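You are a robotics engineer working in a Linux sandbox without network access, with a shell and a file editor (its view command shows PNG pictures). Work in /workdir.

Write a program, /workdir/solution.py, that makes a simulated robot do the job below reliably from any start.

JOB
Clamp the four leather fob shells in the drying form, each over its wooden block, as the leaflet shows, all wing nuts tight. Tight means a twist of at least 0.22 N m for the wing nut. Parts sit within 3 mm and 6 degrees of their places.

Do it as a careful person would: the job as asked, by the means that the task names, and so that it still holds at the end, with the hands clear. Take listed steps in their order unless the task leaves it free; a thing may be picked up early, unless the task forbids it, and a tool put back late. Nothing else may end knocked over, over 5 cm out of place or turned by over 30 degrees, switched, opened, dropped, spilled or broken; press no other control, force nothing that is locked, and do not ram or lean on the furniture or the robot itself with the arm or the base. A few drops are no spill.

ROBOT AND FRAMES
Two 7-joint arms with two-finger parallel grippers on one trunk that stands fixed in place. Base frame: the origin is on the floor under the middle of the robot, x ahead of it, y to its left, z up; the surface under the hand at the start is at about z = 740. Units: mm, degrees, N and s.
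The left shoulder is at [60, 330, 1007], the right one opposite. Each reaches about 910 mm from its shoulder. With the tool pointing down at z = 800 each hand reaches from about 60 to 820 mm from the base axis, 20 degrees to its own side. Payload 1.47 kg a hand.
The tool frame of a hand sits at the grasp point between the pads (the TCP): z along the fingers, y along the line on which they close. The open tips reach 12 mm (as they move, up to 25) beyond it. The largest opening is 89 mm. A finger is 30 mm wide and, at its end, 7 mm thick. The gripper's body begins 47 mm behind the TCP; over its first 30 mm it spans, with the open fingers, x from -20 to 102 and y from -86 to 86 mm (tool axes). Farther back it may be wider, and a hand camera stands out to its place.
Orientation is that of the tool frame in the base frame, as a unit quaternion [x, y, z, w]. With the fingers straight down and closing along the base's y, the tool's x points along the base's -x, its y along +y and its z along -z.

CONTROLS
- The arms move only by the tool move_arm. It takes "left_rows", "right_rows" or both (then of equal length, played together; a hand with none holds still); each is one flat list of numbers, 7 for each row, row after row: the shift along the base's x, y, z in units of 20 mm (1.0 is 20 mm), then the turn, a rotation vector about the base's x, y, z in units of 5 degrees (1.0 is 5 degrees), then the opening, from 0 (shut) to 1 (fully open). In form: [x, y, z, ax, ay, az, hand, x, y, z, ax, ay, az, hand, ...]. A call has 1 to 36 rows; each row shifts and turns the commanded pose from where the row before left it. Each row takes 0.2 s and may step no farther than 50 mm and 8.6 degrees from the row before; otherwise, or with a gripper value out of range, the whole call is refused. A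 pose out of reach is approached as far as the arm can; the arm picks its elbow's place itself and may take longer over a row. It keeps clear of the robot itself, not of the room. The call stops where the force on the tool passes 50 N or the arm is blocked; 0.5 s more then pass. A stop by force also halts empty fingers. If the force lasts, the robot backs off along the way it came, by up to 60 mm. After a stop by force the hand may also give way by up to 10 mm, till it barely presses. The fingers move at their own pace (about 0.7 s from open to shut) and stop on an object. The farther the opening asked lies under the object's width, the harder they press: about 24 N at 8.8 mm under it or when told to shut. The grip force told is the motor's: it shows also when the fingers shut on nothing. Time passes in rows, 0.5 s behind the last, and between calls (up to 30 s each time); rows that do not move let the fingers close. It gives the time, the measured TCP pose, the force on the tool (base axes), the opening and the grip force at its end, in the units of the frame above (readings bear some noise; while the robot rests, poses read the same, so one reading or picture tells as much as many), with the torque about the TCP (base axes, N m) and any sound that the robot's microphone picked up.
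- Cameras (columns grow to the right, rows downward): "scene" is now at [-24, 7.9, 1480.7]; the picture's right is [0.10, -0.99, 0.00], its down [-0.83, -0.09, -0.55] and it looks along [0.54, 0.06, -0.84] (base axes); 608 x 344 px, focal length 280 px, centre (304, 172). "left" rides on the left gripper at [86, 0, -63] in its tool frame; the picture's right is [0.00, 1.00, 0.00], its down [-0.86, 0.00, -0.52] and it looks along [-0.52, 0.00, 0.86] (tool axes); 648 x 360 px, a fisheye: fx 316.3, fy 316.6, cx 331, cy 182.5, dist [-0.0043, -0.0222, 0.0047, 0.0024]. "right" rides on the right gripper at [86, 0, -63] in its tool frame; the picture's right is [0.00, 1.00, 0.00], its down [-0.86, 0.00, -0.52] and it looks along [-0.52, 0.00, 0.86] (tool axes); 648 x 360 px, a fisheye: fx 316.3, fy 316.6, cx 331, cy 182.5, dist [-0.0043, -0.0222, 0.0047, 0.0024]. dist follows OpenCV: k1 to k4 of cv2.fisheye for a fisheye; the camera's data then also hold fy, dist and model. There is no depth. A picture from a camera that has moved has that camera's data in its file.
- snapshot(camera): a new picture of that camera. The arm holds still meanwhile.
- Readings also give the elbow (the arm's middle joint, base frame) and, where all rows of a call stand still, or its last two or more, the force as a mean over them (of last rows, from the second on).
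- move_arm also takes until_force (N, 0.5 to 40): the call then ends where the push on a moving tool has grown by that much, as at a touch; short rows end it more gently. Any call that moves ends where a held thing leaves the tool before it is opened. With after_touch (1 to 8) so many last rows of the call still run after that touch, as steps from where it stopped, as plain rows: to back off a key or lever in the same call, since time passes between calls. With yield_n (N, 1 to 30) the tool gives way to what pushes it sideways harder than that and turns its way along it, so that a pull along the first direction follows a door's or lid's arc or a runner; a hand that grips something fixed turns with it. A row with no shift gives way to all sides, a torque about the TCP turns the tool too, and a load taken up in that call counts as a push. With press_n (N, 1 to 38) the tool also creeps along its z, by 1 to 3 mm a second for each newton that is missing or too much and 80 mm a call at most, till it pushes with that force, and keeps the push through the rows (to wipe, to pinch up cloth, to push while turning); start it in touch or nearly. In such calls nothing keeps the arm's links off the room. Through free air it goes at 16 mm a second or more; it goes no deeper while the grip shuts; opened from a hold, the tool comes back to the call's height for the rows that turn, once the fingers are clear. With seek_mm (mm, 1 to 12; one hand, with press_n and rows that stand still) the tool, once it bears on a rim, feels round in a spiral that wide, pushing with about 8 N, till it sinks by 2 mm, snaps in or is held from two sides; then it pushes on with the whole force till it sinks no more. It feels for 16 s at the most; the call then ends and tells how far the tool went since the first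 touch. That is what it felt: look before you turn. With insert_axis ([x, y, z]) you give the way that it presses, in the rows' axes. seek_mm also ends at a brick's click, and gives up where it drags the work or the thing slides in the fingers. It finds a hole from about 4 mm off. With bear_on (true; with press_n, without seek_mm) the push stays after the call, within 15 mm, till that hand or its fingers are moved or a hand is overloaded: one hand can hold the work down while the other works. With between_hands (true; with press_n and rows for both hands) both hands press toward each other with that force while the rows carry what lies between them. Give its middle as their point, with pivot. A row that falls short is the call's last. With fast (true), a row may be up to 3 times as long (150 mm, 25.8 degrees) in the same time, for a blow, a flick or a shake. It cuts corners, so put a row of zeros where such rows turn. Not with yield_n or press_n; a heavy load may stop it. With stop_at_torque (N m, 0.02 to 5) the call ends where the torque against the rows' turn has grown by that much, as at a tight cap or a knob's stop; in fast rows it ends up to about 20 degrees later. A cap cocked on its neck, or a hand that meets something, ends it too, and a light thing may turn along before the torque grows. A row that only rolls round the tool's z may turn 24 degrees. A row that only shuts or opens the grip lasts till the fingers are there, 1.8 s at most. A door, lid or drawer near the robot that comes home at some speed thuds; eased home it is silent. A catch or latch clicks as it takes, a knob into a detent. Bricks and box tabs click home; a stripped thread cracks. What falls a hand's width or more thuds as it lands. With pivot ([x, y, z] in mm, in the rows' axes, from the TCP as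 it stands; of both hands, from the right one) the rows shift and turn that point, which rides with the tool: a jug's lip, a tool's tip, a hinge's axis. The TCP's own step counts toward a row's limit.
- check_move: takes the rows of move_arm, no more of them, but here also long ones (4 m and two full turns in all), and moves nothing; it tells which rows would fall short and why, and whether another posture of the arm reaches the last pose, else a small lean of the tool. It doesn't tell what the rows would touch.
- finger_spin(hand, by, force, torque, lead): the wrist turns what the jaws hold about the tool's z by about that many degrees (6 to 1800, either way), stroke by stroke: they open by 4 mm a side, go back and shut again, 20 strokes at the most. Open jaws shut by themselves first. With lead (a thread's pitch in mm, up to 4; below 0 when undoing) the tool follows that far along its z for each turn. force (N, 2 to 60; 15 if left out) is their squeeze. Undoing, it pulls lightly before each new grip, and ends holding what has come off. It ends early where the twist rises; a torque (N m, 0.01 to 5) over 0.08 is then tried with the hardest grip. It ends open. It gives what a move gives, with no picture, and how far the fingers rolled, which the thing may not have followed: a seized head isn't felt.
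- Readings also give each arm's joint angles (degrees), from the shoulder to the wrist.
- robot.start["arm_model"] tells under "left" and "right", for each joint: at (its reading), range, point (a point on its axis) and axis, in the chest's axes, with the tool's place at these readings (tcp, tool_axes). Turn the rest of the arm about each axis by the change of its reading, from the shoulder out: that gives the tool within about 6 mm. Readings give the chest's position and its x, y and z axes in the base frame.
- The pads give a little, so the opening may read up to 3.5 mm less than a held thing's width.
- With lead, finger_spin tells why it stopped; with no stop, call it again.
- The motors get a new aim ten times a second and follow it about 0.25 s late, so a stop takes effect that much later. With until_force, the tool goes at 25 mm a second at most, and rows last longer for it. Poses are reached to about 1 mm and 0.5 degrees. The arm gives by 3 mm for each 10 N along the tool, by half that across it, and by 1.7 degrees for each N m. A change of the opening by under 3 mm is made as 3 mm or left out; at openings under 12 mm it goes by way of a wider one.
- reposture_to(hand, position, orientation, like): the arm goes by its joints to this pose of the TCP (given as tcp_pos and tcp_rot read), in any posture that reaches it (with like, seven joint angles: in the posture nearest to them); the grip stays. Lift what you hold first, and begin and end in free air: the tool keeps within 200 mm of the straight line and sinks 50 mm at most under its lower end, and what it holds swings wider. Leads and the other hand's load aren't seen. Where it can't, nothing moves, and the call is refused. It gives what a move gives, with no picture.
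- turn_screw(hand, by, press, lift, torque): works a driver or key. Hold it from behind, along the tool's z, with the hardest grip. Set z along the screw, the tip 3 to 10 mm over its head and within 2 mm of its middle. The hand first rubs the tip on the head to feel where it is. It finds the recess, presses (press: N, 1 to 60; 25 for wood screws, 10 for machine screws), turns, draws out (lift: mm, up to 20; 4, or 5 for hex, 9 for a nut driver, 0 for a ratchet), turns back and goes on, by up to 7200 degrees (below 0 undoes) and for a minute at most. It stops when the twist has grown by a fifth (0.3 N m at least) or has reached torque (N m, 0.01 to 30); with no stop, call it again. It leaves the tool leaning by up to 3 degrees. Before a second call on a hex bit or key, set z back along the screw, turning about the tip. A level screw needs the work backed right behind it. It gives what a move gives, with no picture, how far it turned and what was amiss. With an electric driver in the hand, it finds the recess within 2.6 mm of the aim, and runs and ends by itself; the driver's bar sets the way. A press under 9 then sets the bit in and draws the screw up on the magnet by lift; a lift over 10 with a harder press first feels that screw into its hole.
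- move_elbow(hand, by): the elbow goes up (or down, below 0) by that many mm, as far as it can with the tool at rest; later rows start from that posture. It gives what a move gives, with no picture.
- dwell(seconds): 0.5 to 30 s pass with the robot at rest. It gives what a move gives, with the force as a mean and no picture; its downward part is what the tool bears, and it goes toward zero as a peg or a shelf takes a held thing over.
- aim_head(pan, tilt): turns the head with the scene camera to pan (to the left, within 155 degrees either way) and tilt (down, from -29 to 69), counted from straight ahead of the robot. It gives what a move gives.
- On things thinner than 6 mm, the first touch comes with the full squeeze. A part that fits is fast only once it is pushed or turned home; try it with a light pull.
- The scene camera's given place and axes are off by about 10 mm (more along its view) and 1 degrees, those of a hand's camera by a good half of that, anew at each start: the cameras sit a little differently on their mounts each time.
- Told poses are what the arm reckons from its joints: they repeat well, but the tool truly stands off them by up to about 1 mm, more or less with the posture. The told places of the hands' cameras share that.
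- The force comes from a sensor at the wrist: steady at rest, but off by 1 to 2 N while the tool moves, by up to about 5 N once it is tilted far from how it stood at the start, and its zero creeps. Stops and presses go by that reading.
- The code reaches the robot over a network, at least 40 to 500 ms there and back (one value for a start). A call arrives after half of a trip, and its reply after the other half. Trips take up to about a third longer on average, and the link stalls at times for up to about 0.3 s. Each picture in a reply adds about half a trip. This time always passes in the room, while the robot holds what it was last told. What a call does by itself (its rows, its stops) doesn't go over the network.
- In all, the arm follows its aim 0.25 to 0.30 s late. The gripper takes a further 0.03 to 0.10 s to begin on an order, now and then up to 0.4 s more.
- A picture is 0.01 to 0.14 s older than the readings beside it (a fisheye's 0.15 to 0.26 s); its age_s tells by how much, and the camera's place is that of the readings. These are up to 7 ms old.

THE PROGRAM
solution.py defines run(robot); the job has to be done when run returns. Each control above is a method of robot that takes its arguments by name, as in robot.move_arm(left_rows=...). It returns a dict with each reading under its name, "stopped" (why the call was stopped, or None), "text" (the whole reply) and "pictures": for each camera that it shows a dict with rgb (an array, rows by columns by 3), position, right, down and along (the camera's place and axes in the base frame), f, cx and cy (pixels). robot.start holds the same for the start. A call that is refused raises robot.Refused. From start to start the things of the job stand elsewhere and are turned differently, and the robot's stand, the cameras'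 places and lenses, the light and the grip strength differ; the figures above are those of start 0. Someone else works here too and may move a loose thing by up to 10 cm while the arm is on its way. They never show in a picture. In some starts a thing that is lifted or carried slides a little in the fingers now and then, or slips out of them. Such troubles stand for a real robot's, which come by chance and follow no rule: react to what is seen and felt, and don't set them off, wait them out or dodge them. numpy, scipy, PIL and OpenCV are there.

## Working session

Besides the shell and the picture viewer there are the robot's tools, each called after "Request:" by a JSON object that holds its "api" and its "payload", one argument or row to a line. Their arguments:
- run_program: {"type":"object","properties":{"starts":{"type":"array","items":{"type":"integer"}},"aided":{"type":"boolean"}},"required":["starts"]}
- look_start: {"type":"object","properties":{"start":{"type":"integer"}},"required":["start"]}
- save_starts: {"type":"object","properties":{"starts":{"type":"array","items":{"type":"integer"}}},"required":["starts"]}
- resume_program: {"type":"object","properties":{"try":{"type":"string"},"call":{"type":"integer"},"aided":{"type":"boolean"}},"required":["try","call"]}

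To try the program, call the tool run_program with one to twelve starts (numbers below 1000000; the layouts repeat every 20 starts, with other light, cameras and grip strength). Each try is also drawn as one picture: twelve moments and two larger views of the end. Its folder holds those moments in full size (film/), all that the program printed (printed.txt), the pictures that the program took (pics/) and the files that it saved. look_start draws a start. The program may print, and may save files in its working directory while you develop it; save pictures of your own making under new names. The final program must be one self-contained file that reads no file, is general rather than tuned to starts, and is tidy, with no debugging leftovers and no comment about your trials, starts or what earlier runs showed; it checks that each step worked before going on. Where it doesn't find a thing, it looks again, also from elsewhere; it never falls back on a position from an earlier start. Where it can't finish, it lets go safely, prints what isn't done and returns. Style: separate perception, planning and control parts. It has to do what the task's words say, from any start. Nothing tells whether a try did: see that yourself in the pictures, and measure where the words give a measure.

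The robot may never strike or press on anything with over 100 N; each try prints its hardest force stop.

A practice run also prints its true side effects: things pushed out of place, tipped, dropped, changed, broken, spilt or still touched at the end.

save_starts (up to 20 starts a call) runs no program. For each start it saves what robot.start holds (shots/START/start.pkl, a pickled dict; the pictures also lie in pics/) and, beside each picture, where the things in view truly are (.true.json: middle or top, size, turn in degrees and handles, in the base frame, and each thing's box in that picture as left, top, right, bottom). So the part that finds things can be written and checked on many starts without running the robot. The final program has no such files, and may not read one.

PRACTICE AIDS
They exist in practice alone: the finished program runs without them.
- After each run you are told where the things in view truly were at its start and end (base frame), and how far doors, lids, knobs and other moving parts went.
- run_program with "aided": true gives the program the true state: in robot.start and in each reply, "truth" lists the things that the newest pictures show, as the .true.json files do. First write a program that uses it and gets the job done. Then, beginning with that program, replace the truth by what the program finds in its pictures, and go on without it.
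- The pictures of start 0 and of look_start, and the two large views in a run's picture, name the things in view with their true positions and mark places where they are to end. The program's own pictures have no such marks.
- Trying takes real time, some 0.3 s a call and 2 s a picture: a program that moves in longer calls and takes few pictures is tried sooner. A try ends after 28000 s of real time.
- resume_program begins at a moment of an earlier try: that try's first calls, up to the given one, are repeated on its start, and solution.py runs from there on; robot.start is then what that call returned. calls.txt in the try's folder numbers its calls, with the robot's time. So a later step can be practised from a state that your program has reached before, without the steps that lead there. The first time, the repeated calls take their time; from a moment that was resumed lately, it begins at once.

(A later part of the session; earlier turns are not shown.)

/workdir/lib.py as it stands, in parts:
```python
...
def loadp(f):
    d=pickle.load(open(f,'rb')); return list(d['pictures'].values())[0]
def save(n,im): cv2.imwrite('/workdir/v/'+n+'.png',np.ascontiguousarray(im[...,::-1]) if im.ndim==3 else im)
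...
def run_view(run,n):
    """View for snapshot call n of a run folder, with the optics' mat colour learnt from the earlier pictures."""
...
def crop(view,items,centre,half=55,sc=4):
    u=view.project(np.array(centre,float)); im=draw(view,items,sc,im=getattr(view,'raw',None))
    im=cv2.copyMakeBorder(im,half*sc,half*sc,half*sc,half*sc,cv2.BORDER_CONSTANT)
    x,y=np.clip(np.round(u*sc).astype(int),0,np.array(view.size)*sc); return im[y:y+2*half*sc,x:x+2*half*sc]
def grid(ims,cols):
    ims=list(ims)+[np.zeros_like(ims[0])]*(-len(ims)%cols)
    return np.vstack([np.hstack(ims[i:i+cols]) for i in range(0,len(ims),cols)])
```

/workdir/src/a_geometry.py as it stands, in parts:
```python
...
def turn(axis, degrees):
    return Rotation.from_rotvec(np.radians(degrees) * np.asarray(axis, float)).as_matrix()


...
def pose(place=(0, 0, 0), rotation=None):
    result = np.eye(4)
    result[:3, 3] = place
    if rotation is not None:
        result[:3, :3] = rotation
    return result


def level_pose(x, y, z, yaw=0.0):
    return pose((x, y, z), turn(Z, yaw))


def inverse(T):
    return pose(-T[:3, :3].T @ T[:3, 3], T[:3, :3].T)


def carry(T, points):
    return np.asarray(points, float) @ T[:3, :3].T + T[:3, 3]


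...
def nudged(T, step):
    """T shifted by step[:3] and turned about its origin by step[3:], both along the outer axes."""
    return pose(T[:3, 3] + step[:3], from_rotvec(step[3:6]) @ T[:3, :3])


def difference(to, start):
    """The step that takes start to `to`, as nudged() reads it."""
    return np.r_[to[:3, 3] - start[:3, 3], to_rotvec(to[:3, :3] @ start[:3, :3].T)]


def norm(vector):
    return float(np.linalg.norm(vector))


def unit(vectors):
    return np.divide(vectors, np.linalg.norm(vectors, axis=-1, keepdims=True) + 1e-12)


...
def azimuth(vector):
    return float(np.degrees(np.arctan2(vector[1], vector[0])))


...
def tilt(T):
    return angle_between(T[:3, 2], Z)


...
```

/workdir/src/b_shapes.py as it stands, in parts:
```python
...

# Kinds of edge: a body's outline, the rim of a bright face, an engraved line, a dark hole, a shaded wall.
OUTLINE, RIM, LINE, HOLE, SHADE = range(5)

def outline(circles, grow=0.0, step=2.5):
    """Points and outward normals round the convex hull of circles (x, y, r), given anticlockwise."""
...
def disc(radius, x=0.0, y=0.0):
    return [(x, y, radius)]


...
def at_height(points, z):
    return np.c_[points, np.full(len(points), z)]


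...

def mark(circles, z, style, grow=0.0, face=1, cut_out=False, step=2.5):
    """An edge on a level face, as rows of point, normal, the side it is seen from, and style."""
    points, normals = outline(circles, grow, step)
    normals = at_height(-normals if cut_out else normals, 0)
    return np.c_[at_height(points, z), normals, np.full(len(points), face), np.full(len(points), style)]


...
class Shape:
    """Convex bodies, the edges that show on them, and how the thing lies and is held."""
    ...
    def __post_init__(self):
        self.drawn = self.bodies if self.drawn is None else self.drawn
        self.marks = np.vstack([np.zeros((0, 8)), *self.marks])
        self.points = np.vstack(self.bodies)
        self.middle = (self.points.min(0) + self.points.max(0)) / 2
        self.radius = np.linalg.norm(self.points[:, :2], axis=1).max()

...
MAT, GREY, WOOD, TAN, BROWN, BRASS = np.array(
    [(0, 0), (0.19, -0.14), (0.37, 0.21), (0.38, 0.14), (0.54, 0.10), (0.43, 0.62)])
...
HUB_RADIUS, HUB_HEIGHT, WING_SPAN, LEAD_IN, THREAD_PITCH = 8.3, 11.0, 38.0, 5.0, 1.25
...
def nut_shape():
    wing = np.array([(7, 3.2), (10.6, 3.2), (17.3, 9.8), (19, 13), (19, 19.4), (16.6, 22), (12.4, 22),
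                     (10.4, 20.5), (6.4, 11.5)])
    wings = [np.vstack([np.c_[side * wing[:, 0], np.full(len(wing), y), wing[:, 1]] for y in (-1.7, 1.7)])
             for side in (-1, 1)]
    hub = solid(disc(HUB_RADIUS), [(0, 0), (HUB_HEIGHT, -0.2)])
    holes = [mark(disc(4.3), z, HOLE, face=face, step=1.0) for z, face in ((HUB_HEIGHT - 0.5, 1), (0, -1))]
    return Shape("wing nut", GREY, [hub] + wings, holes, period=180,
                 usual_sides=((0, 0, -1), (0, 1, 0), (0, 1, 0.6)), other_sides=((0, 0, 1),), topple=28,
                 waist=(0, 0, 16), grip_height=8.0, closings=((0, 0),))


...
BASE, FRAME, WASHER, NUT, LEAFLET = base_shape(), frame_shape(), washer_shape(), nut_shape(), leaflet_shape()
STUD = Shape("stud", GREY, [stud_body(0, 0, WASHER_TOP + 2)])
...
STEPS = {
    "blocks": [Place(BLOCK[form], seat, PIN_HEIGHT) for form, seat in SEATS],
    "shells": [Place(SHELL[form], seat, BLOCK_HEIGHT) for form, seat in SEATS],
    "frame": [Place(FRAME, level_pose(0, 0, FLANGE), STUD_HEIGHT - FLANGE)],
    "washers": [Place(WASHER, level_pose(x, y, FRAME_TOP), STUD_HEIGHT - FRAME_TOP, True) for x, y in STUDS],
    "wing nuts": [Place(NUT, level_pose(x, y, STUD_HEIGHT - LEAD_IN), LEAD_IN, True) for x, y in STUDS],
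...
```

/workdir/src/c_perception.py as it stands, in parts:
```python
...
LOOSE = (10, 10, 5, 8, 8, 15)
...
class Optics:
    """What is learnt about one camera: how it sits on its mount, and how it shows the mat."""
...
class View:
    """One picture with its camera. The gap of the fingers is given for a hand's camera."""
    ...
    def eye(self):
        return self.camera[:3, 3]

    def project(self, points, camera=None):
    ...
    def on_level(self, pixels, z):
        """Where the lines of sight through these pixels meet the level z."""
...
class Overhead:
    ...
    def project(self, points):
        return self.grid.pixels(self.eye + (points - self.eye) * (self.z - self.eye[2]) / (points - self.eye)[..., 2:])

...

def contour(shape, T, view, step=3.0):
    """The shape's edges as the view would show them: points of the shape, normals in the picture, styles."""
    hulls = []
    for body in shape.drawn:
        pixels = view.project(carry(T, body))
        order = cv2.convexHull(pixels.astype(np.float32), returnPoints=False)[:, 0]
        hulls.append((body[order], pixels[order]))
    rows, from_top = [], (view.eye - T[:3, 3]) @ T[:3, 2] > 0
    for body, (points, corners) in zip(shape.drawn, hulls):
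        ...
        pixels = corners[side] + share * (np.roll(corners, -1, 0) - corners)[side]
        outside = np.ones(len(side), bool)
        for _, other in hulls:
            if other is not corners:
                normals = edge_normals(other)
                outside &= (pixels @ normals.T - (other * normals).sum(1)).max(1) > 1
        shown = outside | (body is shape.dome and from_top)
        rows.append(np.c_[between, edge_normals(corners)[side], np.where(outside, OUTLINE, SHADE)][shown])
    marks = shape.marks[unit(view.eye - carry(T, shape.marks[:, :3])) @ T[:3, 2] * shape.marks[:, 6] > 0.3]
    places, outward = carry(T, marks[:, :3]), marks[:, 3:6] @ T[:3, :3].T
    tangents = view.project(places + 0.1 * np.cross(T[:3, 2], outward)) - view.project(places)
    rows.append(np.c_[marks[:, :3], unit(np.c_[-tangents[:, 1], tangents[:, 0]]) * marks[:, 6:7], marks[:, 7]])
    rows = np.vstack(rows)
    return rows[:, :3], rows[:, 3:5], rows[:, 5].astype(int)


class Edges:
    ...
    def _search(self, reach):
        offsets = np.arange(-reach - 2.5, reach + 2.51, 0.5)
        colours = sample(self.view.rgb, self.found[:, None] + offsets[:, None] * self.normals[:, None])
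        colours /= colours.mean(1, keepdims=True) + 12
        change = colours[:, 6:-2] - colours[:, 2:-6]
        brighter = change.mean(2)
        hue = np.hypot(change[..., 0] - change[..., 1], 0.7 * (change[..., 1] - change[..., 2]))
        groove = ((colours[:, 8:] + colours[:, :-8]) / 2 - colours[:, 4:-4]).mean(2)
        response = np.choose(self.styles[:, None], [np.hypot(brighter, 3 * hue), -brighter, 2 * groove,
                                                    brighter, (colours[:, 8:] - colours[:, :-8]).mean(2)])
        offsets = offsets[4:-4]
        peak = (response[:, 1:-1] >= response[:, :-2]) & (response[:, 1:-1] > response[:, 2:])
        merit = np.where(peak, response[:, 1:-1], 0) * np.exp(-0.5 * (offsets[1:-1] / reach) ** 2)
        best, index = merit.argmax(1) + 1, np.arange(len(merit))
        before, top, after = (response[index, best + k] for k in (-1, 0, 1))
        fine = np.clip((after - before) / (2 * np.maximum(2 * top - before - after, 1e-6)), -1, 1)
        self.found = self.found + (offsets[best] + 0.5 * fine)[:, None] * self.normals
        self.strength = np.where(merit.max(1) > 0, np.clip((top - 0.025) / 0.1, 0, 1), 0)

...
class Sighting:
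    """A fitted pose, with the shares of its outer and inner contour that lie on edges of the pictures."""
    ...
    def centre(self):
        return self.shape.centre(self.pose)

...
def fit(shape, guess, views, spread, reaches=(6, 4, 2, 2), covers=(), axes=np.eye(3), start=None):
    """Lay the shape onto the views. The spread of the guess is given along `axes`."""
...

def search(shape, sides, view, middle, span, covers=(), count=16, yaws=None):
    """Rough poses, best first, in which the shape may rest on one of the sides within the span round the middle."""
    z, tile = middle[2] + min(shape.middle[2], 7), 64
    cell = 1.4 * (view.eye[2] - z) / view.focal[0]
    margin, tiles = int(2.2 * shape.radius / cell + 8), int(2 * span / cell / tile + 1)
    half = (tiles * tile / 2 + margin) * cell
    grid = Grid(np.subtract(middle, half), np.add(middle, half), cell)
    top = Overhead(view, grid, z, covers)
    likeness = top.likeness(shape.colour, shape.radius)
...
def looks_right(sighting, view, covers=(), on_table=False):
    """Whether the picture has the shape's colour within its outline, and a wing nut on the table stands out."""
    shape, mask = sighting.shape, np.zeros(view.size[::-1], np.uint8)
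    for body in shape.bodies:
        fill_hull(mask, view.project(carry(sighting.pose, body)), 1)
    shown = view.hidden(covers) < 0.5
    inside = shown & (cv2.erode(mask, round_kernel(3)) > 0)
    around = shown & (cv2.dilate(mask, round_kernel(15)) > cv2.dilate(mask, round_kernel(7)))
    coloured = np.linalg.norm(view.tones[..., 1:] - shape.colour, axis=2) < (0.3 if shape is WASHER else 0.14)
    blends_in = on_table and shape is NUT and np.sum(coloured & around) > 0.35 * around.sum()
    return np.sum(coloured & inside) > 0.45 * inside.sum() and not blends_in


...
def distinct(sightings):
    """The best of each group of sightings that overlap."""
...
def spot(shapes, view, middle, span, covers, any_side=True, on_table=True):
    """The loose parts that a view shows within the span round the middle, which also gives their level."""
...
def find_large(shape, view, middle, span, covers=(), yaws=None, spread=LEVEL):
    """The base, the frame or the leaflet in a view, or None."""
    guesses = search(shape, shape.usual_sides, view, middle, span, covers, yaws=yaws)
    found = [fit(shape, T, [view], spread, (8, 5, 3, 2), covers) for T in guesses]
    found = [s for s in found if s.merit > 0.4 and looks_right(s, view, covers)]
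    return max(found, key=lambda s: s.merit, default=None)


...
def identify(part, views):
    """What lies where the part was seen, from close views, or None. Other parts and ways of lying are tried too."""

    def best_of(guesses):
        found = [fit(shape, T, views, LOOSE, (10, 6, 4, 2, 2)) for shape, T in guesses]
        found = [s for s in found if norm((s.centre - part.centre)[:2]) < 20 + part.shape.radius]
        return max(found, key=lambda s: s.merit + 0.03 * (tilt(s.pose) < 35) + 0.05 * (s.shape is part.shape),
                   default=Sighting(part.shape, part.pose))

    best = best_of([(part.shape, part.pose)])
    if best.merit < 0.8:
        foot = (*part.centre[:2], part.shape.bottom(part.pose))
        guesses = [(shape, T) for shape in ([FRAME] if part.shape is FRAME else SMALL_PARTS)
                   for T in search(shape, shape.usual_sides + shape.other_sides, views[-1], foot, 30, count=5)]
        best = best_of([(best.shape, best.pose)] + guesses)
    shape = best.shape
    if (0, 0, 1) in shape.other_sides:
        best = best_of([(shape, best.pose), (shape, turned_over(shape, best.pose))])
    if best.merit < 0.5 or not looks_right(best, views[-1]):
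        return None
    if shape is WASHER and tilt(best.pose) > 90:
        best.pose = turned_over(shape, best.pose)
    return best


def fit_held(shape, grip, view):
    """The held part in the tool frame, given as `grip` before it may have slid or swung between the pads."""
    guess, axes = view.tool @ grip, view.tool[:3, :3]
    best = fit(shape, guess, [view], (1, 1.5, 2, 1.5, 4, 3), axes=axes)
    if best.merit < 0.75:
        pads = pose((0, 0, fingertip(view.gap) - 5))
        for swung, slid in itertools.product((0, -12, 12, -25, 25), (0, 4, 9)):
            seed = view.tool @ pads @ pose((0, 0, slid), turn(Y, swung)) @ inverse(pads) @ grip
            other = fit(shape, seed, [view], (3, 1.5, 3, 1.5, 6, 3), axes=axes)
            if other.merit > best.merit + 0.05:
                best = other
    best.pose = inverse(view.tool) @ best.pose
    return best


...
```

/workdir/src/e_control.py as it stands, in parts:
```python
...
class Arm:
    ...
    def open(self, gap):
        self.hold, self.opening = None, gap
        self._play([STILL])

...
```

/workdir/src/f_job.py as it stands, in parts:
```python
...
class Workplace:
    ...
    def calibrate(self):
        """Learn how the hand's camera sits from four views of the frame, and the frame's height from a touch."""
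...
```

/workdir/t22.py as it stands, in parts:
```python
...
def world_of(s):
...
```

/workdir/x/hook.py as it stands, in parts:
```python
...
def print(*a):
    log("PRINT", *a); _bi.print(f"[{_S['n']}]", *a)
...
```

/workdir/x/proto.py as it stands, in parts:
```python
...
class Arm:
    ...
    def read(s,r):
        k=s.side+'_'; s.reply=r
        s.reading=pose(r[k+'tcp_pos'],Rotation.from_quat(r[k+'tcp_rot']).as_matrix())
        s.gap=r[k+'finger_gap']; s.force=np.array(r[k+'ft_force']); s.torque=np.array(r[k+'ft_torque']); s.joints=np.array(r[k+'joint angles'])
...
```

View /workdir/v/a.png

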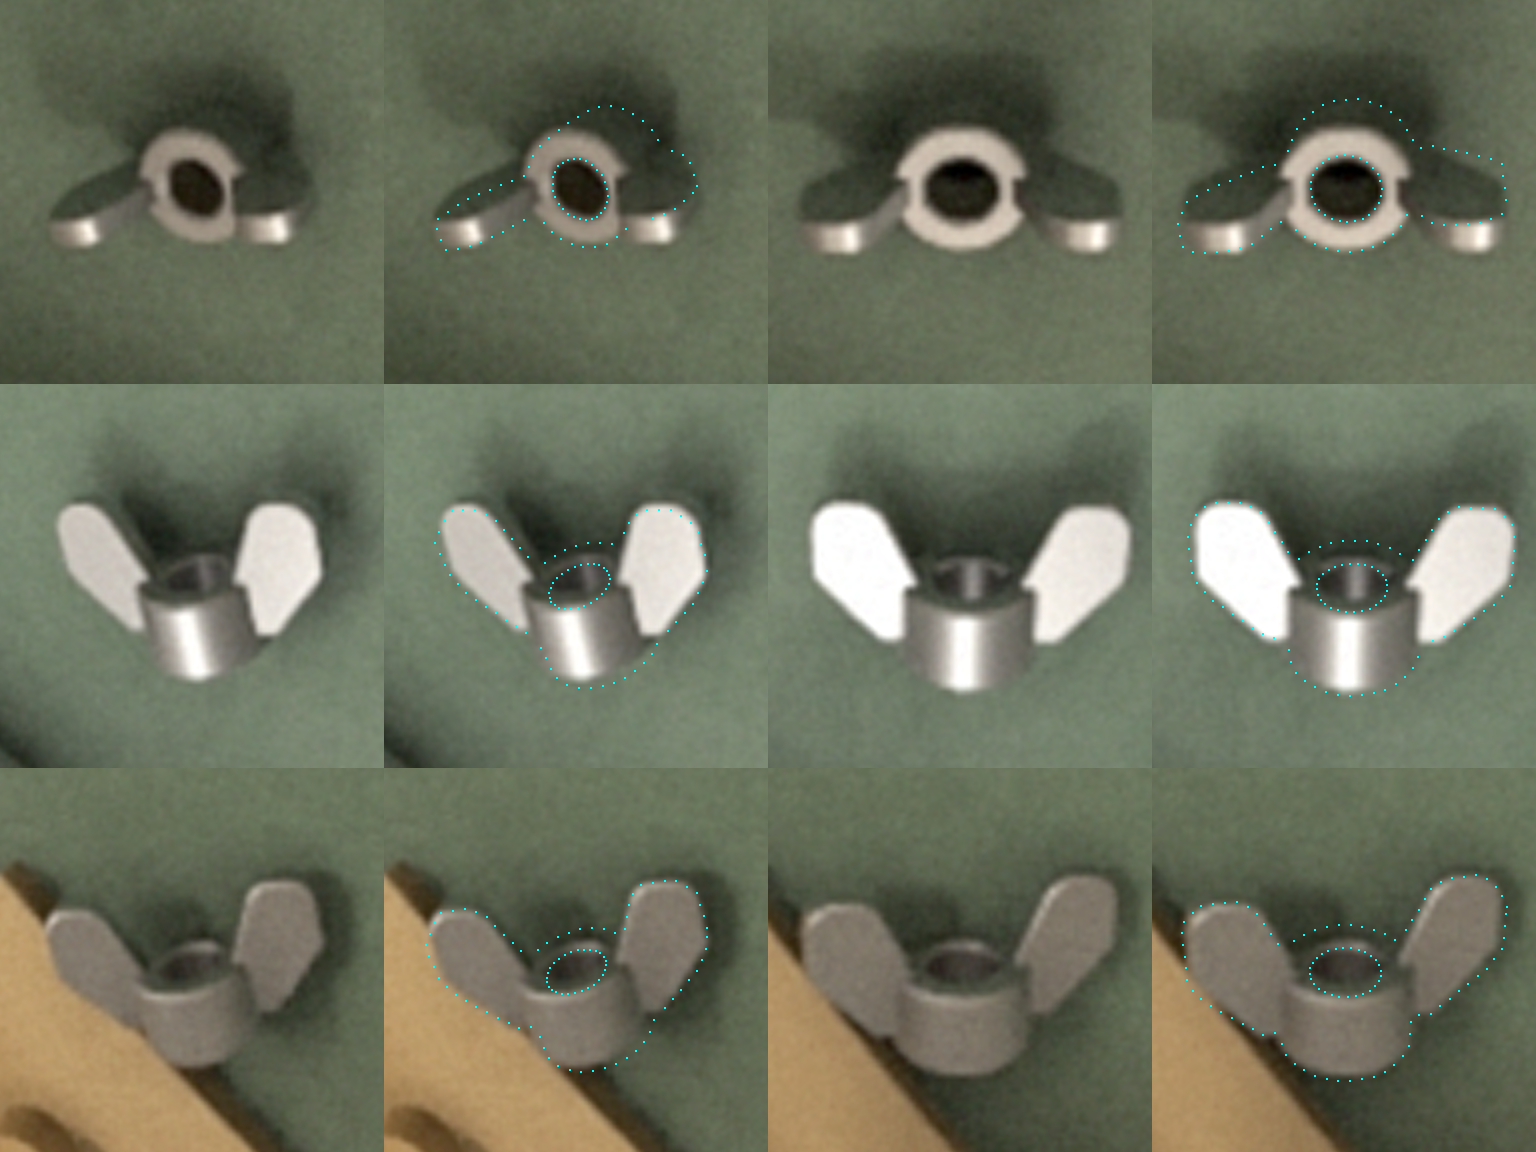

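```bash
cd /workdir; cp -r src src_v1; python3 - <<'EOF'
import re
p='src/b_shapes.py'; s=open(p).read()
s=s.replace('''# Kinds of edge: a body's outline, the rim of a bright face, an engraved line, a dark hole, a shaded wall.
OUTLINE, RIM, LINE, HOLE, SHADE = range(5)''','''# Kinds of edge: a body's outline, the rim of a bright face, an engraved line, a dark hole, a shaded wall,
# and a corner of polished metal.
OUTLINE, RIM, LINE, HOLE, SHADE, GLINT = range(6)''')
s=s.replace('''def mark(circles, z, style, grow=0.0, face=1, cut_out=False, step=2.5):
    """An edge on a level face, as rows of point, normal, the side it is seen from, and style."""
    points, normals = outline(circles, grow, step)
    normals = at_height(-normals if cut_out else normals, 0)
    return np.c_[at_height(points, z), normals, np.full(len(points), face), np.full(len(points), style)]
''','''def mark(circles, z, style, grow=0.0, face=1, cut_out=False, step=2.5, axes=np.eye(3)):
    """An edge round a flat face, as rows of point, outward direction, the face's normal, and style."""
    points, normals = outline(circles, grow, step)
    vectors = at_height(points, z), at_height(-normals if cut_out else normals, 0), at_height(0 * points, face)
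    return np.column_stack([rows @ axes.T for rows in vectors] + [np.full(len(points), style)])
''')
s=s.replace("np.zeros((0, 8)), *self.marks","np.zeros((0, 10)), *self.marks")
s=s.replace('''    holes = [mark(disc(4.3), z, HOLE, face=face, step=1.0) for z, face in ((HUB_HEIGHT - 0.5, 1), (0, -1))]
    return Shape("wing nut", GREY, [hub] + wings, holes, period=180,''','''    ends = [mark(disc(radius), z, GLINT, face=face, cut_out=radius < 5, step=1.2)
            for radius in (4.3, HUB_RADIUS - 0.3) for z, face in ((HUB_HEIGHT - 0.3, 1), (0, -1))]
    flanks = np.vstack([mark(at_height(wing, 0), 1.7 * face, GLINT, face=face, axes=turn(Z, yaw) @ turn(X, 90))
                        for face in (1, -1) for yaw in (0, 180)])
    marks = ends + [flanks[np.abs(flanks[:, 0]) > HUB_RADIUS]]
    return Shape("wing nut", GREY, [hub] + wings, marks, period=180,''')
open(p,'w').write(s)
p='src/c_perception.py'; s=open(p).read()
old=s[s.index("    marks = shape.marks[unit(view.eye"):s.index("    rows = np.vstack(rows)\n    return rows[:, :3]")]
s=s.replace(old,"    rows.append(visible_marks(shape, T, view))\n")
s=s.replace('''def contour(shape, T, view, step=3.0):''','''def mirrors_ceiling(sight, normals):
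    """Whether polished faces, seen from the directions `sight`, show the bright ceiling rather than the table."""
    facing = (sight * normals).sum(1)
    return (facing > 0) & (2 * facing * normals[:, 2] > sight[:, 2])


def visible_marks(shape, T, view):
    """The marks that face the view, as rows of point, normal in the picture, and style."""
    points, styles = shape.marks[:, :3], shape.marks[:, 9]
    places, outward, faces = carry(T, points), shape.marks[:, 3:6] @ T[:3, :3].T, shape.marks[:, 6:9] @ T[:3, :3].T
    sight = unit(view.eye - places)
    contrast = np.where(styles == GLINT, 1 * mirrors_ceiling(sight, faces) - mirrors_ceiling(sight, outward), 1)
    tangents = view.project(places + 0.1 * np.cross(faces, outward)) - view.project(places)
    normals = unit(np.c_[-tangents[:, 1], tangents[:, 0]]) * contrast[:, None]
    return np.c_[points, normals, styles][((sight * faces).sum(1) > 0.3) & (contrast != 0)]


def contour(shape, T, view, step=3.0):''')
s=s.replace('''        response = np.choose(self.styles[:, None], [np.hypot(brighter, 3 * hue), -brighter, 2 * groove,
                                                    brighter, (colours[:, 8:] - colours[:, :-8]).mean(2)])''','''        slope, contrast = (colours[:, 8:] - colours[:, :-8]).mean(2), np.hypot(brighter, 3 * hue)
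        response = np.choose(self.styles[:, None],
                             [contrast, -brighter, 2 * groove, brighter, slope, np.maximum(-brighter, 3 * hue - brighter)])''')
open(p,'w').write(s)
EOF
cat > t30.py <<'EOF'
from lib import *
ims=[]; rng=np.random.default_rng(0)
for run,ns,c,yaw,tl in (('012_start0',(318,320),(690,-309,751),-178,0),('012_start25',(304,306),(669,-209,748),-138,-90),('012_start0',(304,306),(578,-281,748),-31,-90),('012_start0',(420,422),(462,-360,757),94,0),('012_start27',(374,376),(512,-260,757),94,0)):
    V=[run_view(run,n) for n in ns]
    R=turn(Z,yaw)@turn(X,tl); T=pose(np.array(c)-R@NUT.middle,R)
    for k in range(5):
        s=fit(NUT,nudged(T,rng.normal(size=6)*(2,2,2,5,5,5)),V,LOOSE,(10,6,4,2,2)); print(s.centre,'%.1f %.1f q%.2f d%.2f'%(azimuth(s.pose[:3,0]),tilt(s.pose),s.quality,s.detail))
    for v in V: ims+=[crop(v,[(NUT,s.pose)],c,48,4)]
save('a',grid(ims,4))
EOF
python3 t30.py
```

```text
[ 690.02 -309.37  750.83] 173.4 1.3 q0.79 d0.82
[ 690.02 -309.38  750.85] 173.4 1.3 q0.79 d0.82
[ 686.59 -311.09  754.32] 179.4 11.1 q0.44 d0.47
[ 690.03 -309.53  750.72] -179.0 6.9 q0.60 d0.76
[ 690.03 -309.38  750.82] 173.4 1.2 q0.79 d0.82
[ 668.85 -209.9   748.64] -138.2 89.6 q0.59 d0.80
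[ 668.86 -209.9   748.63] -138.3 89.6 q0.59 d0.80
[ 670.14 -211.42  752.04] -128.4 89.4 q0.51 d0.47
[ 669.21 -210.08  749.38] -135.9 90.0 q0.52 d0.61
[ 668.87 -209.91  748.64] -138.3 89.6 q0.58 d0.80
[ 577.95 -280.56  748.5 ] -31.9 89.2 q0.72 d0.78
[ 577.92 -280.58  748.45] -31.8 89.3 q0.72 d0.77
[ 577.95 -280.56  748.5 ] -31.9 89.2 q0.72 d0.78
[ 577.92 -280.58  748.46] -31.9 89.3 q0.71 d0.77
[ 577.8  -280.57  748.31] -31.7 88.6 q0.71 d0.76
[ 461.37 -359.49  757.16] 94.1 1.4 q0.85 d0.82
[ 461.36 -359.49  757.15] 94.1 1.4 q0.85 d0.82
[ 461.38 -359.48  757.18] 94.1 1.4 q0.85 d0.82
[ 461.35 -359.48  757.13] 94.0 1.4 q0.85 d0.82
[ 461.38 -359.49  757.18] 94.0 1.4 q0.85 d0.82
[ 511.16 -262.24  756.87] 93.4 1.4 q0.83 d0.83
[ 511.14 -262.23  756.83] 93.4 1.4 q0.84 d0.83
[ 511.5  -262.18  756.78] 100.2 6.7 q0.62 d0.73
[ 511.14 -262.23  756.84] 93.4 1.5 q0.85 d0.83
[ 511.14 -262.23  756.83] 93.4 1.5 q0.85 d0.83
```

View /workdir/v/a.png

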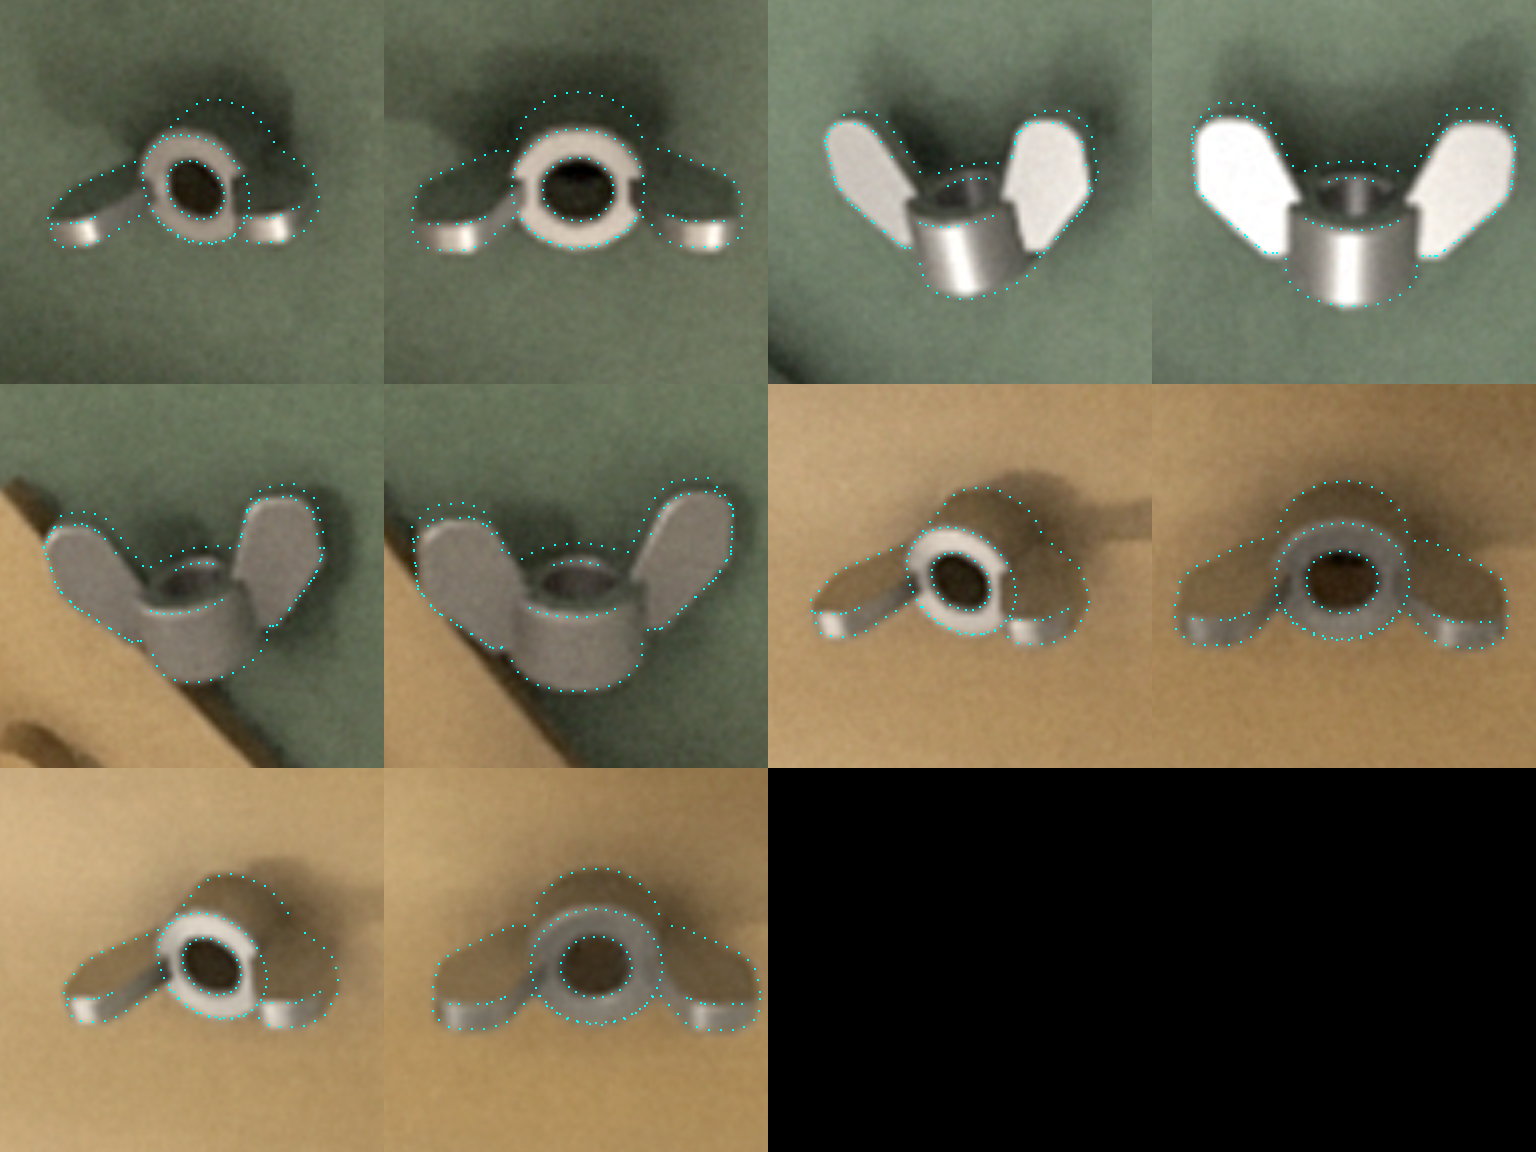

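```bash
cd /workdir; python3 - <<'EOF'
p='src/b_shapes.py'; s=open(p).read()
s=s.replace('''# Kinds of edge: a body's outline, the rim of a bright face, an engraved line, a dark hole, a shaded wall,
# and a corner of polished metal.
OUTLINE, RIM, LINE, HOLE, SHADE, GLINT = range(6)''','''# Kinds of edge: a body's outline, the rim of a bright face, an engraved line, a corner of polished metal,
# a dark hole, a shaded wall.
OUTLINE, RIM, LINE, GLINT, HOLE, SHADE = range(6)''')
open(p,'w').write(s)
p='src/c_perception.py'; s=open(p).read()
s=s.replace('''        response = np.choose(self.styles[:, None],
                             [contrast, -brighter, 2 * groove, brighter, slope, np.maximum(-brighter, 3 * hue - brighter)])''','''        response = np.choose(self.styles[:, None], [contrast, -brighter, 2 * groove, 3 * hue - brighter, brighter, slope])''')
open(p,'w').write(s)
EOF
grep -n "^\[32[3-9]\|^\[33[0-3]" runs/012_start0/log.txt | cut -c1-200
cat > t31.py <<'EOF'
from lib import *
ims=[]; rng=np.random.default_rng(0); run='012_start0'
for n in (326,328,333):
    v=run_view(run,n); g=v.meta['hold'][1]; s=fit_held(NUT,g,v); print(n,difference(s.pose,g),s.quality); T=v.tool@s.pose
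    home=v.meta['base']@STEPS['wing nuts'][0].pose; st=pose((*home[:2,3],v.meta['base'][2,3]))
    ims+=[crop(v,[],NUT.centre(T)-15*Z,64,3),crop(v,[(NUT,T),(STUD,st)],NUT.centre(T)-15*Z,64,3)]
for n,z,yaw in ((336,24,-61),(355,22,114.8),(404,16.4,-65)):
    v=run_view(run,n); g=v.meta['base']@level_pose(108,45,z,yaw); s=fit(NUT,g,[v],(1.5,1.5,2,.3,.3,10),(10,6,4,2,2)); print(n,(inverse(v.meta['base'])@s.pose)[:3,3],s.quality)
    ims+=[crop(v,[],s.centre,64,3),crop(v,[(NUT,s.pose)],s.centre,64,3)]
save('a',grid(ims,4))
EOF
python3 t31.py
```

```text
625:[323 601]    . move_arm r 1  [ 691.9 -313.3  772.4] tw -89.9 ln 8.5 gap 38.0 F [-0.4, -0.4, 0.4] T [0.04, -0.09, -0.02] q7 103.3 
626:[324 602]    . move_arm r 3  [ 691.9 -313.5  797.7] tw -89.9 ln 8.6 gap 38.0 F [-0.5, -0.5, 0.2] T [0.05, -0.08, -0.01] q7 102.8 
627:[324 602] == insert wing nut [108.  45.] real 1692
628:[325 605]    . move_arm r 11  [ 579.2 -154.2  837.2] tw -83.2 ln 0.3 gap 38.0 F [-0.6, -0.4, 0.3] T [0.05, -0.09, 0.01] q7 105.9 
629:[326 605]    . snapshot right
630:[326 605] held [0.5 0.1 0.1 0.2 6.6 4.6] q0.86 d0.72 v0.80 [ 578.1 -153.4  815.2]  TRUE brass washer [580.0, -155.0, 771.0] yaw 94.0 tilt 0
631:[326 605] form True [-0.2  0.6 -0.1 -0.1] [541.9 -41.9 755.7] yaw -94.6 tilt 0.0 q0.88 v0.27
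632:[326 605] stud [ 0.3 -0.9 -0. ] q0.63 v1.00
633:[327 607]    . move_arm r 3  [ 581.  -156.1  838.5] tw -78.5 ln 6.7 gap 38.0 F [-0.5, -0.5, 0.2] T [0.06, -0.1, 0.0] q7 96.6 
634:[327 607] miss [-0.4  0.  -0.9 -0.1 -0.1  0.1]
635:[328 607]    . snapshot right
636:[328 607] held [-0.1 -0.1  0.4  1.1  1.4  1.7] q0.91 d0.64 v0.81 [ 578.  -152.4  815.9]  TRUE brass washer [580.0, -155.0, 771.0] yaw 94.0 tilt 0
637:[328 607] form True [-0.5  0.4 -0.3 -0. ] [541.3 -41.6 755.4] yaw -94.6 tilt 0.0 q0.92 v0.46
638:[328 607] stud [ 0.4 -0.7 -0. ] q0.70 v1.00
639:[329 609]    . move_arm r 4  [ 581.1 -157.5  822.1] tw -76.3 ln 8.3 gap 38.0 F [-0.4, -0.5, 0.4] T [0.06, -0.06, -0.01] q7 94.1 
640:[330 610]    . move_arm r 2  [ 582.  -157.5  823.4] tw -76.3 ln 7.9 gap 38.0 F [-0.5, -0.4, 0.2] T [0.04, -0.08, 0.0] q7 94.2 
641:[331 612]    . move_arm r 5 {'until_force': 2.5} [ 581.4 -156.9  816.6] tw -76.2 ln 8.0 gap 38.0 F [-2.9, -1.1, 0.8] T [0.06, 0.0, 0.0] q7 94.3 stopped in row 5 (right hand): the force on the tool
642:[332 623]    . move_arm r 2 {'press_n': 6, 'seek_mm': 3} [ 577.  -158.7  811.3] tw -75.8 ln 8.4 gap 38.0 F [-0.6, 0.1, 0.5] T [-0.03, 0.02, 0.02] q7 93.1 stopped in row 2 (right hand): it sank and
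643:[333 623]    . snapshot right
644:[333 623] held [ 0.   0.1 -1.8  0.6 -0.3  2. ] q0.90 d0.65 v0.79 [ 573.5 -155.3  790.7]  TRUE brass washer [576.0, -157.0, 771.0] yaw 93.0 tilt 0
645:[333 623] lower True [-4.5 -1.7  0.   0.4  0.4 -1.6]
326 [0.41 0.08 0.16 0.77 6.41 5.32] 0.8323944799991269
328 [-0.15 -0.16  0.39  1.37  0.76  1.99] 0.8393174051142068
333 [-0.16  0.03 -1.73  0.66 -1.27  1.71] 0.8401187362996275
336 [110.71  41.48  23.47] 0.8535769215842666
355 [108.18  44.02  21.94] 0.8431453290044231
404 [108.59  44.5   16.34] 0.8359975546586047
```

View /workdir/v/a.png

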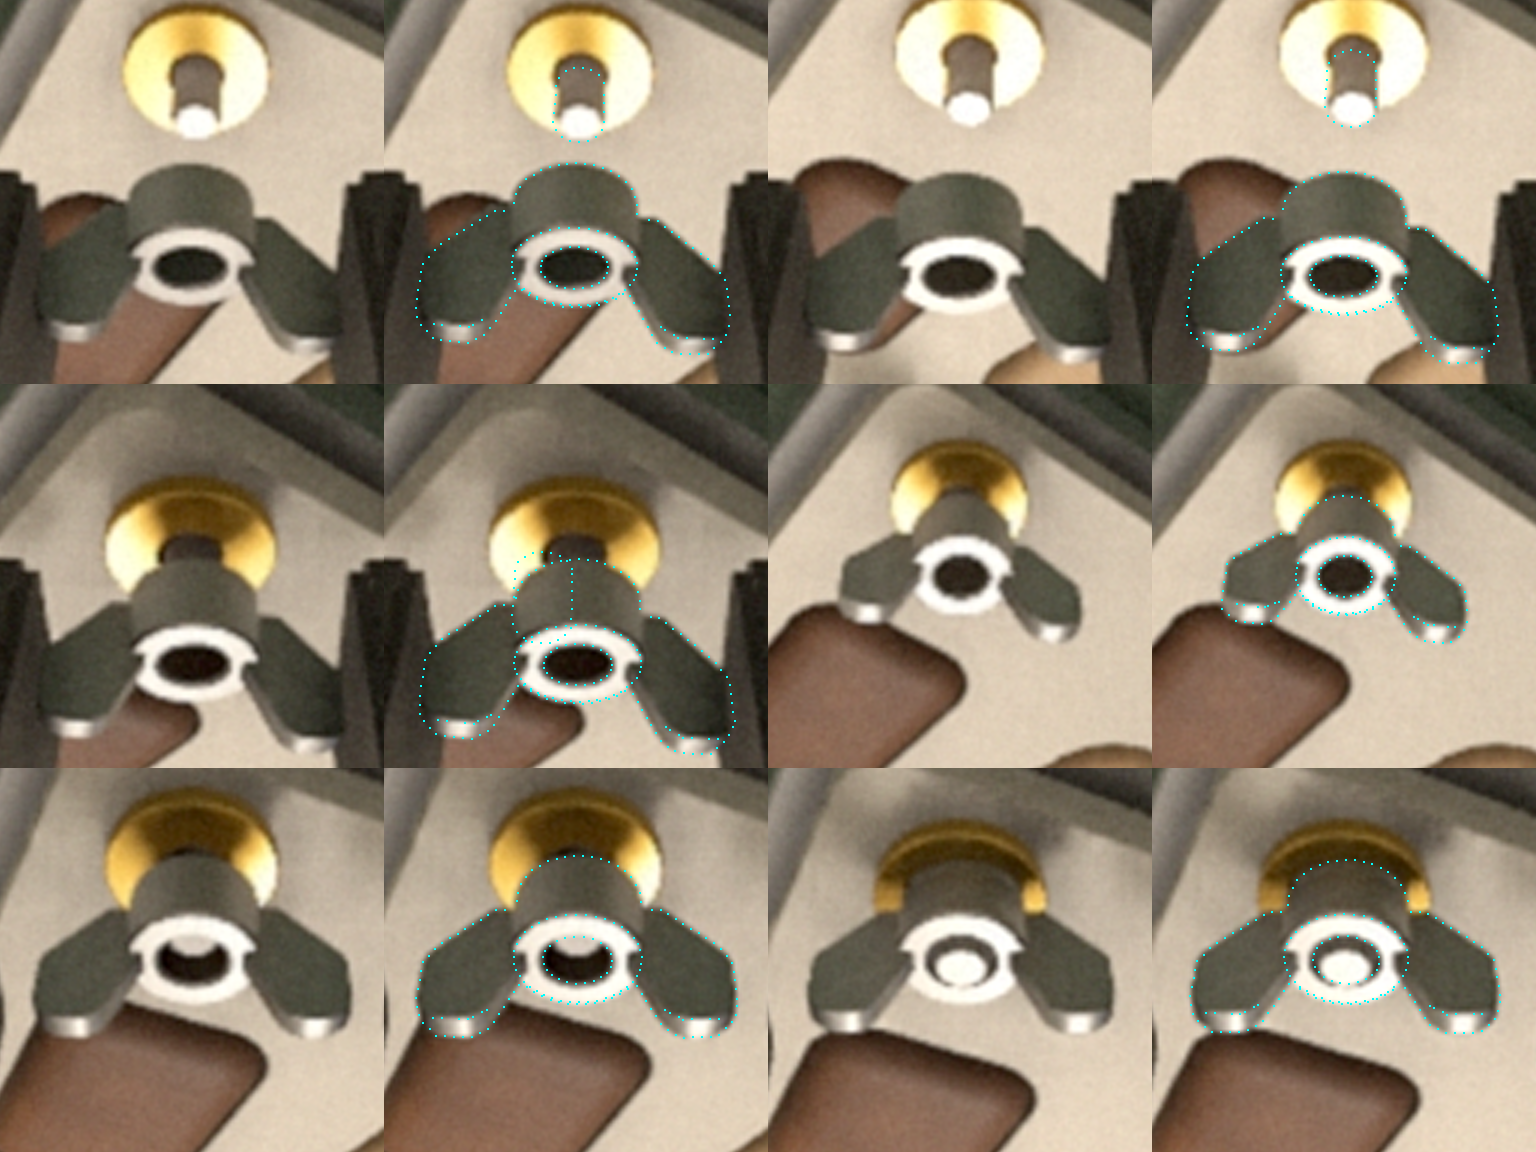

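```bash
cd /workdir; python3 - <<'EOF'
p='src/c_perception.py'; s=open(p).read()
s=s.replace('''def search(shape, sides, view,''','''def fit_thoroughly(shape, guess, views, spread, reaches=(6, 4, 2, 2), **options):
    """fit(), begun anew from jolts of the best pose so far, as edges that lie close are easily mistaken."""
    best = fit(shape, guess, views, spread, reaches, **options)
    jolts = np.diag([1.5, 1.5, 1.5, 7, 7, 7])
    for jolt in np.vstack([jolts, -jolts])[::-1]:
        if best.quality < 0.8:
            other = fit(shape, guess, views, spread, (3, 2, 2), start=nudged(best.pose, jolt), **options)
            best = other if other.merit > best.merit + 0.01 else best
    return best


def search(shape, sides, view,''')
s=s.replace('''    """Whether the picture has the shape's colour within its outline, and a wing nut on the table stands out."""''','''    """Whether the picture has the shape's colour within its outline. A wing nut shows it only where it glints."""''')
s=s.replace('''    blends_in = on_table and shape is NUT and np.sum(coloured & around) > 0.35 * around.sum()
    return np.sum(coloured & inside) > 0.45 * inside.sum() and not blends_in''','''    within, without = (np.sum(coloured & area) / max(area.sum(), 1) for area in (inside, around))
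    return within > 0.45 if shape is not NUT else within > 0.15 + 1.5 * without * on_table''')
s=s.replace('''    if best.merit < 0.5 or not looks_right(best, views[-1]):''','''    best = fit_thoroughly(best.shape, best.pose, views, LOOSE, (2, 2))
    if best.merit < 0.5 or not any(looks_right(best, view) for view in views):''')
s=s.replace('''    best = fit(shape, guess, [view], (1, 1.5, 2, 1.5, 4, 3), axes=axes)
    if best.merit < 0.75:''','''    best = fit_thoroughly(shape, guess, [view], (1, 1.5, 2, 1.5, 4, 3), axes=axes)
    if best.merit < 0.72:''')
open(p,'w').write(s)
EOF
cat > t30.py <<'EOF'
from lib import *
ims=[]; rng=np.random.default_rng(0)
for run,ns,c,yaw,tl in (('012_start0',(318,320),(690,-309,751),-178,0),('012_start25',(304,306),(669,-209,748),-138,-90),('012_start0',(304,306),(578,-281,748),-31,-90),('012_start0',(420,422),(462,-360,757),94,0),('012_start27',(374,376),(512,-260,757),94,0)):
    V=[run_view(run,n) for n in ns]
    R=turn(Z,yaw)@turn(X,tl); T=pose(np.array(c)-R@NUT.middle,R)
    for k in range(5):
        t0=time.time(); s=identify(Sighting(NUT,nudged(T,rng.normal(size=6)*(3,3,3,8,8,8))),V); print(s and (s.shape.name,s.centre,'%.1f %.1f q%.2f d%.2f'%(azimuth(s.pose[:3,0]),tilt(s.pose),s.quality,s.detail)),'%.1fs'%(time.time()-t0))
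EOF
python3 t30.py
```

```text
('wing nut', array([ 690.02, -309.38,  750.85]), '173.4 1.3 q0.80 d0.80') 1.1s
('wing nut', array([ 690.03, -309.38,  750.84]), '173.4 1.3 q0.81 d0.80') 1.0s
('wing nut', array([ 690.02, -309.38,  750.85]), '173.4 1.3 q0.80 d0.80') 1.0s
('wing nut', array([ 690.  , -309.37,  750.83]), '-6.4 1.2 q0.80 d0.80') 1.1s
('wing nut', array([ 690.01, -309.38,  750.84]), '173.5 1.3 q0.80 d0.80') 1.2s
('wing nut', array([ 668.87, -209.92,  748.63]), '-138.3 89.5 q0.66 d0.80') 2.1s
('wing nut', array([ 668.88, -209.92,  748.63]), '-138.3 89.4 q0.66 d0.80') 2.3s
('wing nut', array([ 668.88, -209.91,  748.64]), '-138.4 89.6 q0.66 d0.80') 1.9s
('wing nut', array([ 668.87, -209.91,  748.62]), '-138.3 89.5 q0.66 d0.80') 1.6s
('wing nut', array([ 668.86, -209.9 ,  748.62]), '-138.3 89.4 q0.67 d0.80') 2.2s
('wing nut', array([ 577.97, -280.55,  748.52]), '-32.0 89.0 q0.73 d0.80') 2.7s
('wing nut', array([ 577.97, -280.55,  748.51]), '-31.9 89.0 q0.73 d0.80') 2.2s
('wing nut', array([ 577.96, -280.56,  748.48]), '-31.9 88.9 q0.73 d0.80') 2.6s
('wing nut', array([ 577.97, -280.55,  748.51]), '-31.9 89.0 q0.73 d0.80') 2.2s
('wing nut', array([ 577.97, -280.55,  748.51]), '-31.9 89.0 q0.73 d0.80') 3.0s
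('wing nut', array([ 461.38, -359.49,  757.17]), '94.1 1.4 q0.82 d0.80') 2.7s
('wing nut', array([ 461.36, -359.48,  757.15]), '94.1 1.4 q0.82 d0.80') 2.7s
('wing nut', array([ 461.37, -359.48,  757.16]), '94.0 1.4 q0.82 d0.80') 2.9s
('wing nut', array([ 461.37, -359.49,  757.16]), '94.1 1.4 q0.82 d0.80') 2.7s
('wing nut', array([ 461.36, -359.48,  757.15]), '94.1 1.3 q0.82 d0.80') 2.8s
('wing nut', array([ 511.14, -262.23,  756.83]), '93.4 1.5 q0.84 d0.80') 2.6s
('wing nut', array([ 511.14, -262.23,  756.83]), '93.4 1.5 q0.83 d0.80') 2.6s
('wing nut', array([ 511.14, -262.22,  756.83]), '93.4 1.5 q0.83 d0.80') 2.6s
('wing nut', array([ 511.14, -262.22,  756.83]), '93.4 1.5 q0.83 d0.80') 2.6s
('wing nut', array([ 511.14, -262.22,  756.83]), '93.4 1.5 q0.83 d0.80') 2.6s
```

```bash
cd /workdir; cat > t32.py <<'EOF'
from t22 import *
# offline: nuts in the survey pictures
for s in map(int,sys.argv[1:]):
    w0=world_of(s); truth=w0.loose; fr=[p for p in truth if p.shape is FRAME][0]; out=[]
    for side in ('left','right'):
        o=Optics(); V=[View(loadp(f'runs/009_start{s+20}/{side}_{n}.pkl'),o,88.8) for n in ('cal0','cal1','cal2','cal3','base','s0','s1','s2')]
        F=[find_large(FRAME,v,(*fr.pose[:2,3]+20,740),130,spread=(20,20,5,1,1,6)) for v in V[:4]]
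        g=level_pose(*F[-1].pose[:2,3],740,azimuth(F[-1].pose[:3,0])); r=calibrate(V[:4],[f.pose for f in F],g,.02)
        found=[]
        for v in V[5:]:
            c=v.on_level(v.centre,743); found+=spot([NUT],v,c,240,[(BASE,w0.base),(FRAME,fr.pose),(LEAFLET,w0.leaflet)],True)
        for f in distinct(found):
            t=min(truth,key=lambda p:norm((p.centre-f.centre)[:2])); e=f.centre-t.centre
            out.append('%s %.2f t%.0f/%.0f e%.0f'%('' if t.shape is f.shape and norm(e)<25 else '??%s %s'%(t.shape.name,f.centre.round()),f.merit,tilt(f.pose),tilt(t.pose),norm(e)))
    print(s,', '.join(out),flush=True)
EOF
(python3 t32.py 1 2 3 4 5 6 > v/a.txt &  python3 t32.py 7 8 9 10 11 12 > v/b.txt; wait); cat v/a.txt v/b.txt
```

```text
1  0.83 t90/90 e3, ??washer [ 559. -421.  748.] 0.82 t89/0 e116, ??wing nut [ 411. -412.  753.] 0.79 t2/0 e63,  0.78 t6/0 e5
2 ??wing nut [ 390. -345.  747.] 0.89 t90/0 e95,  0.88 t92/90 e8, ??wing nut [ 411. -260.  756.] 0.84 t2/0 e63,  0.81 t6/0 e5
3  0.87 t87/90 e2, ??washer [ 666. -304.  748.] 0.84 t89/0 e146,  0.82 t7/0 e6,  0.79 t4/0 e6
4 ??oval block [765. 297. 751.] 0.48 t122/0 e144, ??washer [ 427. -206.  750.] 0.86 t90/0 e67,  0.86 t95/90 e2,  0.83 t6/0 e6,  0.82 t11/0 e7
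5 ??washer [ 670. -209.  745.] 0.87 t88/0 e82,  0.86 t2/0 e5, ??wing nut [ 612. -359.  748.] 0.86 t177/0 e65,  0.80 t125/121 e9
6  0.87 t89/90 e10,  0.87 t91/90 e4,  0.82 t9/0 e7,  0.82 t6/0 e4
7 ??square shell [713. 258. 750.] 0.51 t120/9 e89,  0.85 t9/0 e6,  0.84 t94/90 e3,  0.84 t91/90 e5,  0.80 t178/0 e9
8 ??washer [ 626. -104.  746.] 0.87 t91/0 e104,  0.85 t92/90 e4, ??wing nut [ 512. -264.  752.] 0.84 t5/0 e67,  0.83 t9/0 e6, ??washer [ 602. -101.  755.] 0.47 t153/0 e95
9 ??square block [234. 169. 753.] 0.46 t9/0 e128,  0.88 t89/90 e2, ??wing nut [ 461. -259.  752.] 0.86 t7/0 e63, ??washer [ 337. -113.  745.] 0.86 t127/0 e78,  0.84 t11/0 e5
10  0.86 t1/0 e3,  0.85 t91/90 e2,  0.82 t3/0 e5,  0.81 t92/90 e3
11  0.85 t88/90 e5, ??washer [ 353. -125.  744.] 0.89 t87/0 e66,  0.85 t89/90 e3,  0.83 t9/0 e6, ??wing nut [ 412. -259.  755.] 0.81 t2/0 e64
12 ??frame [231.  36. 750.] 0.46 t90/0 e163, ??frame [230. -31. 751.] 0.45 t91/0 e125, ??washer [ 327. -265.  745.] 0.87 t91/0 e76,  0.84 t89/90 e4,  0.83 t3/0 e3, ??wing nut [ 464. -410.  752.] 0.79 t8/0 e66
```

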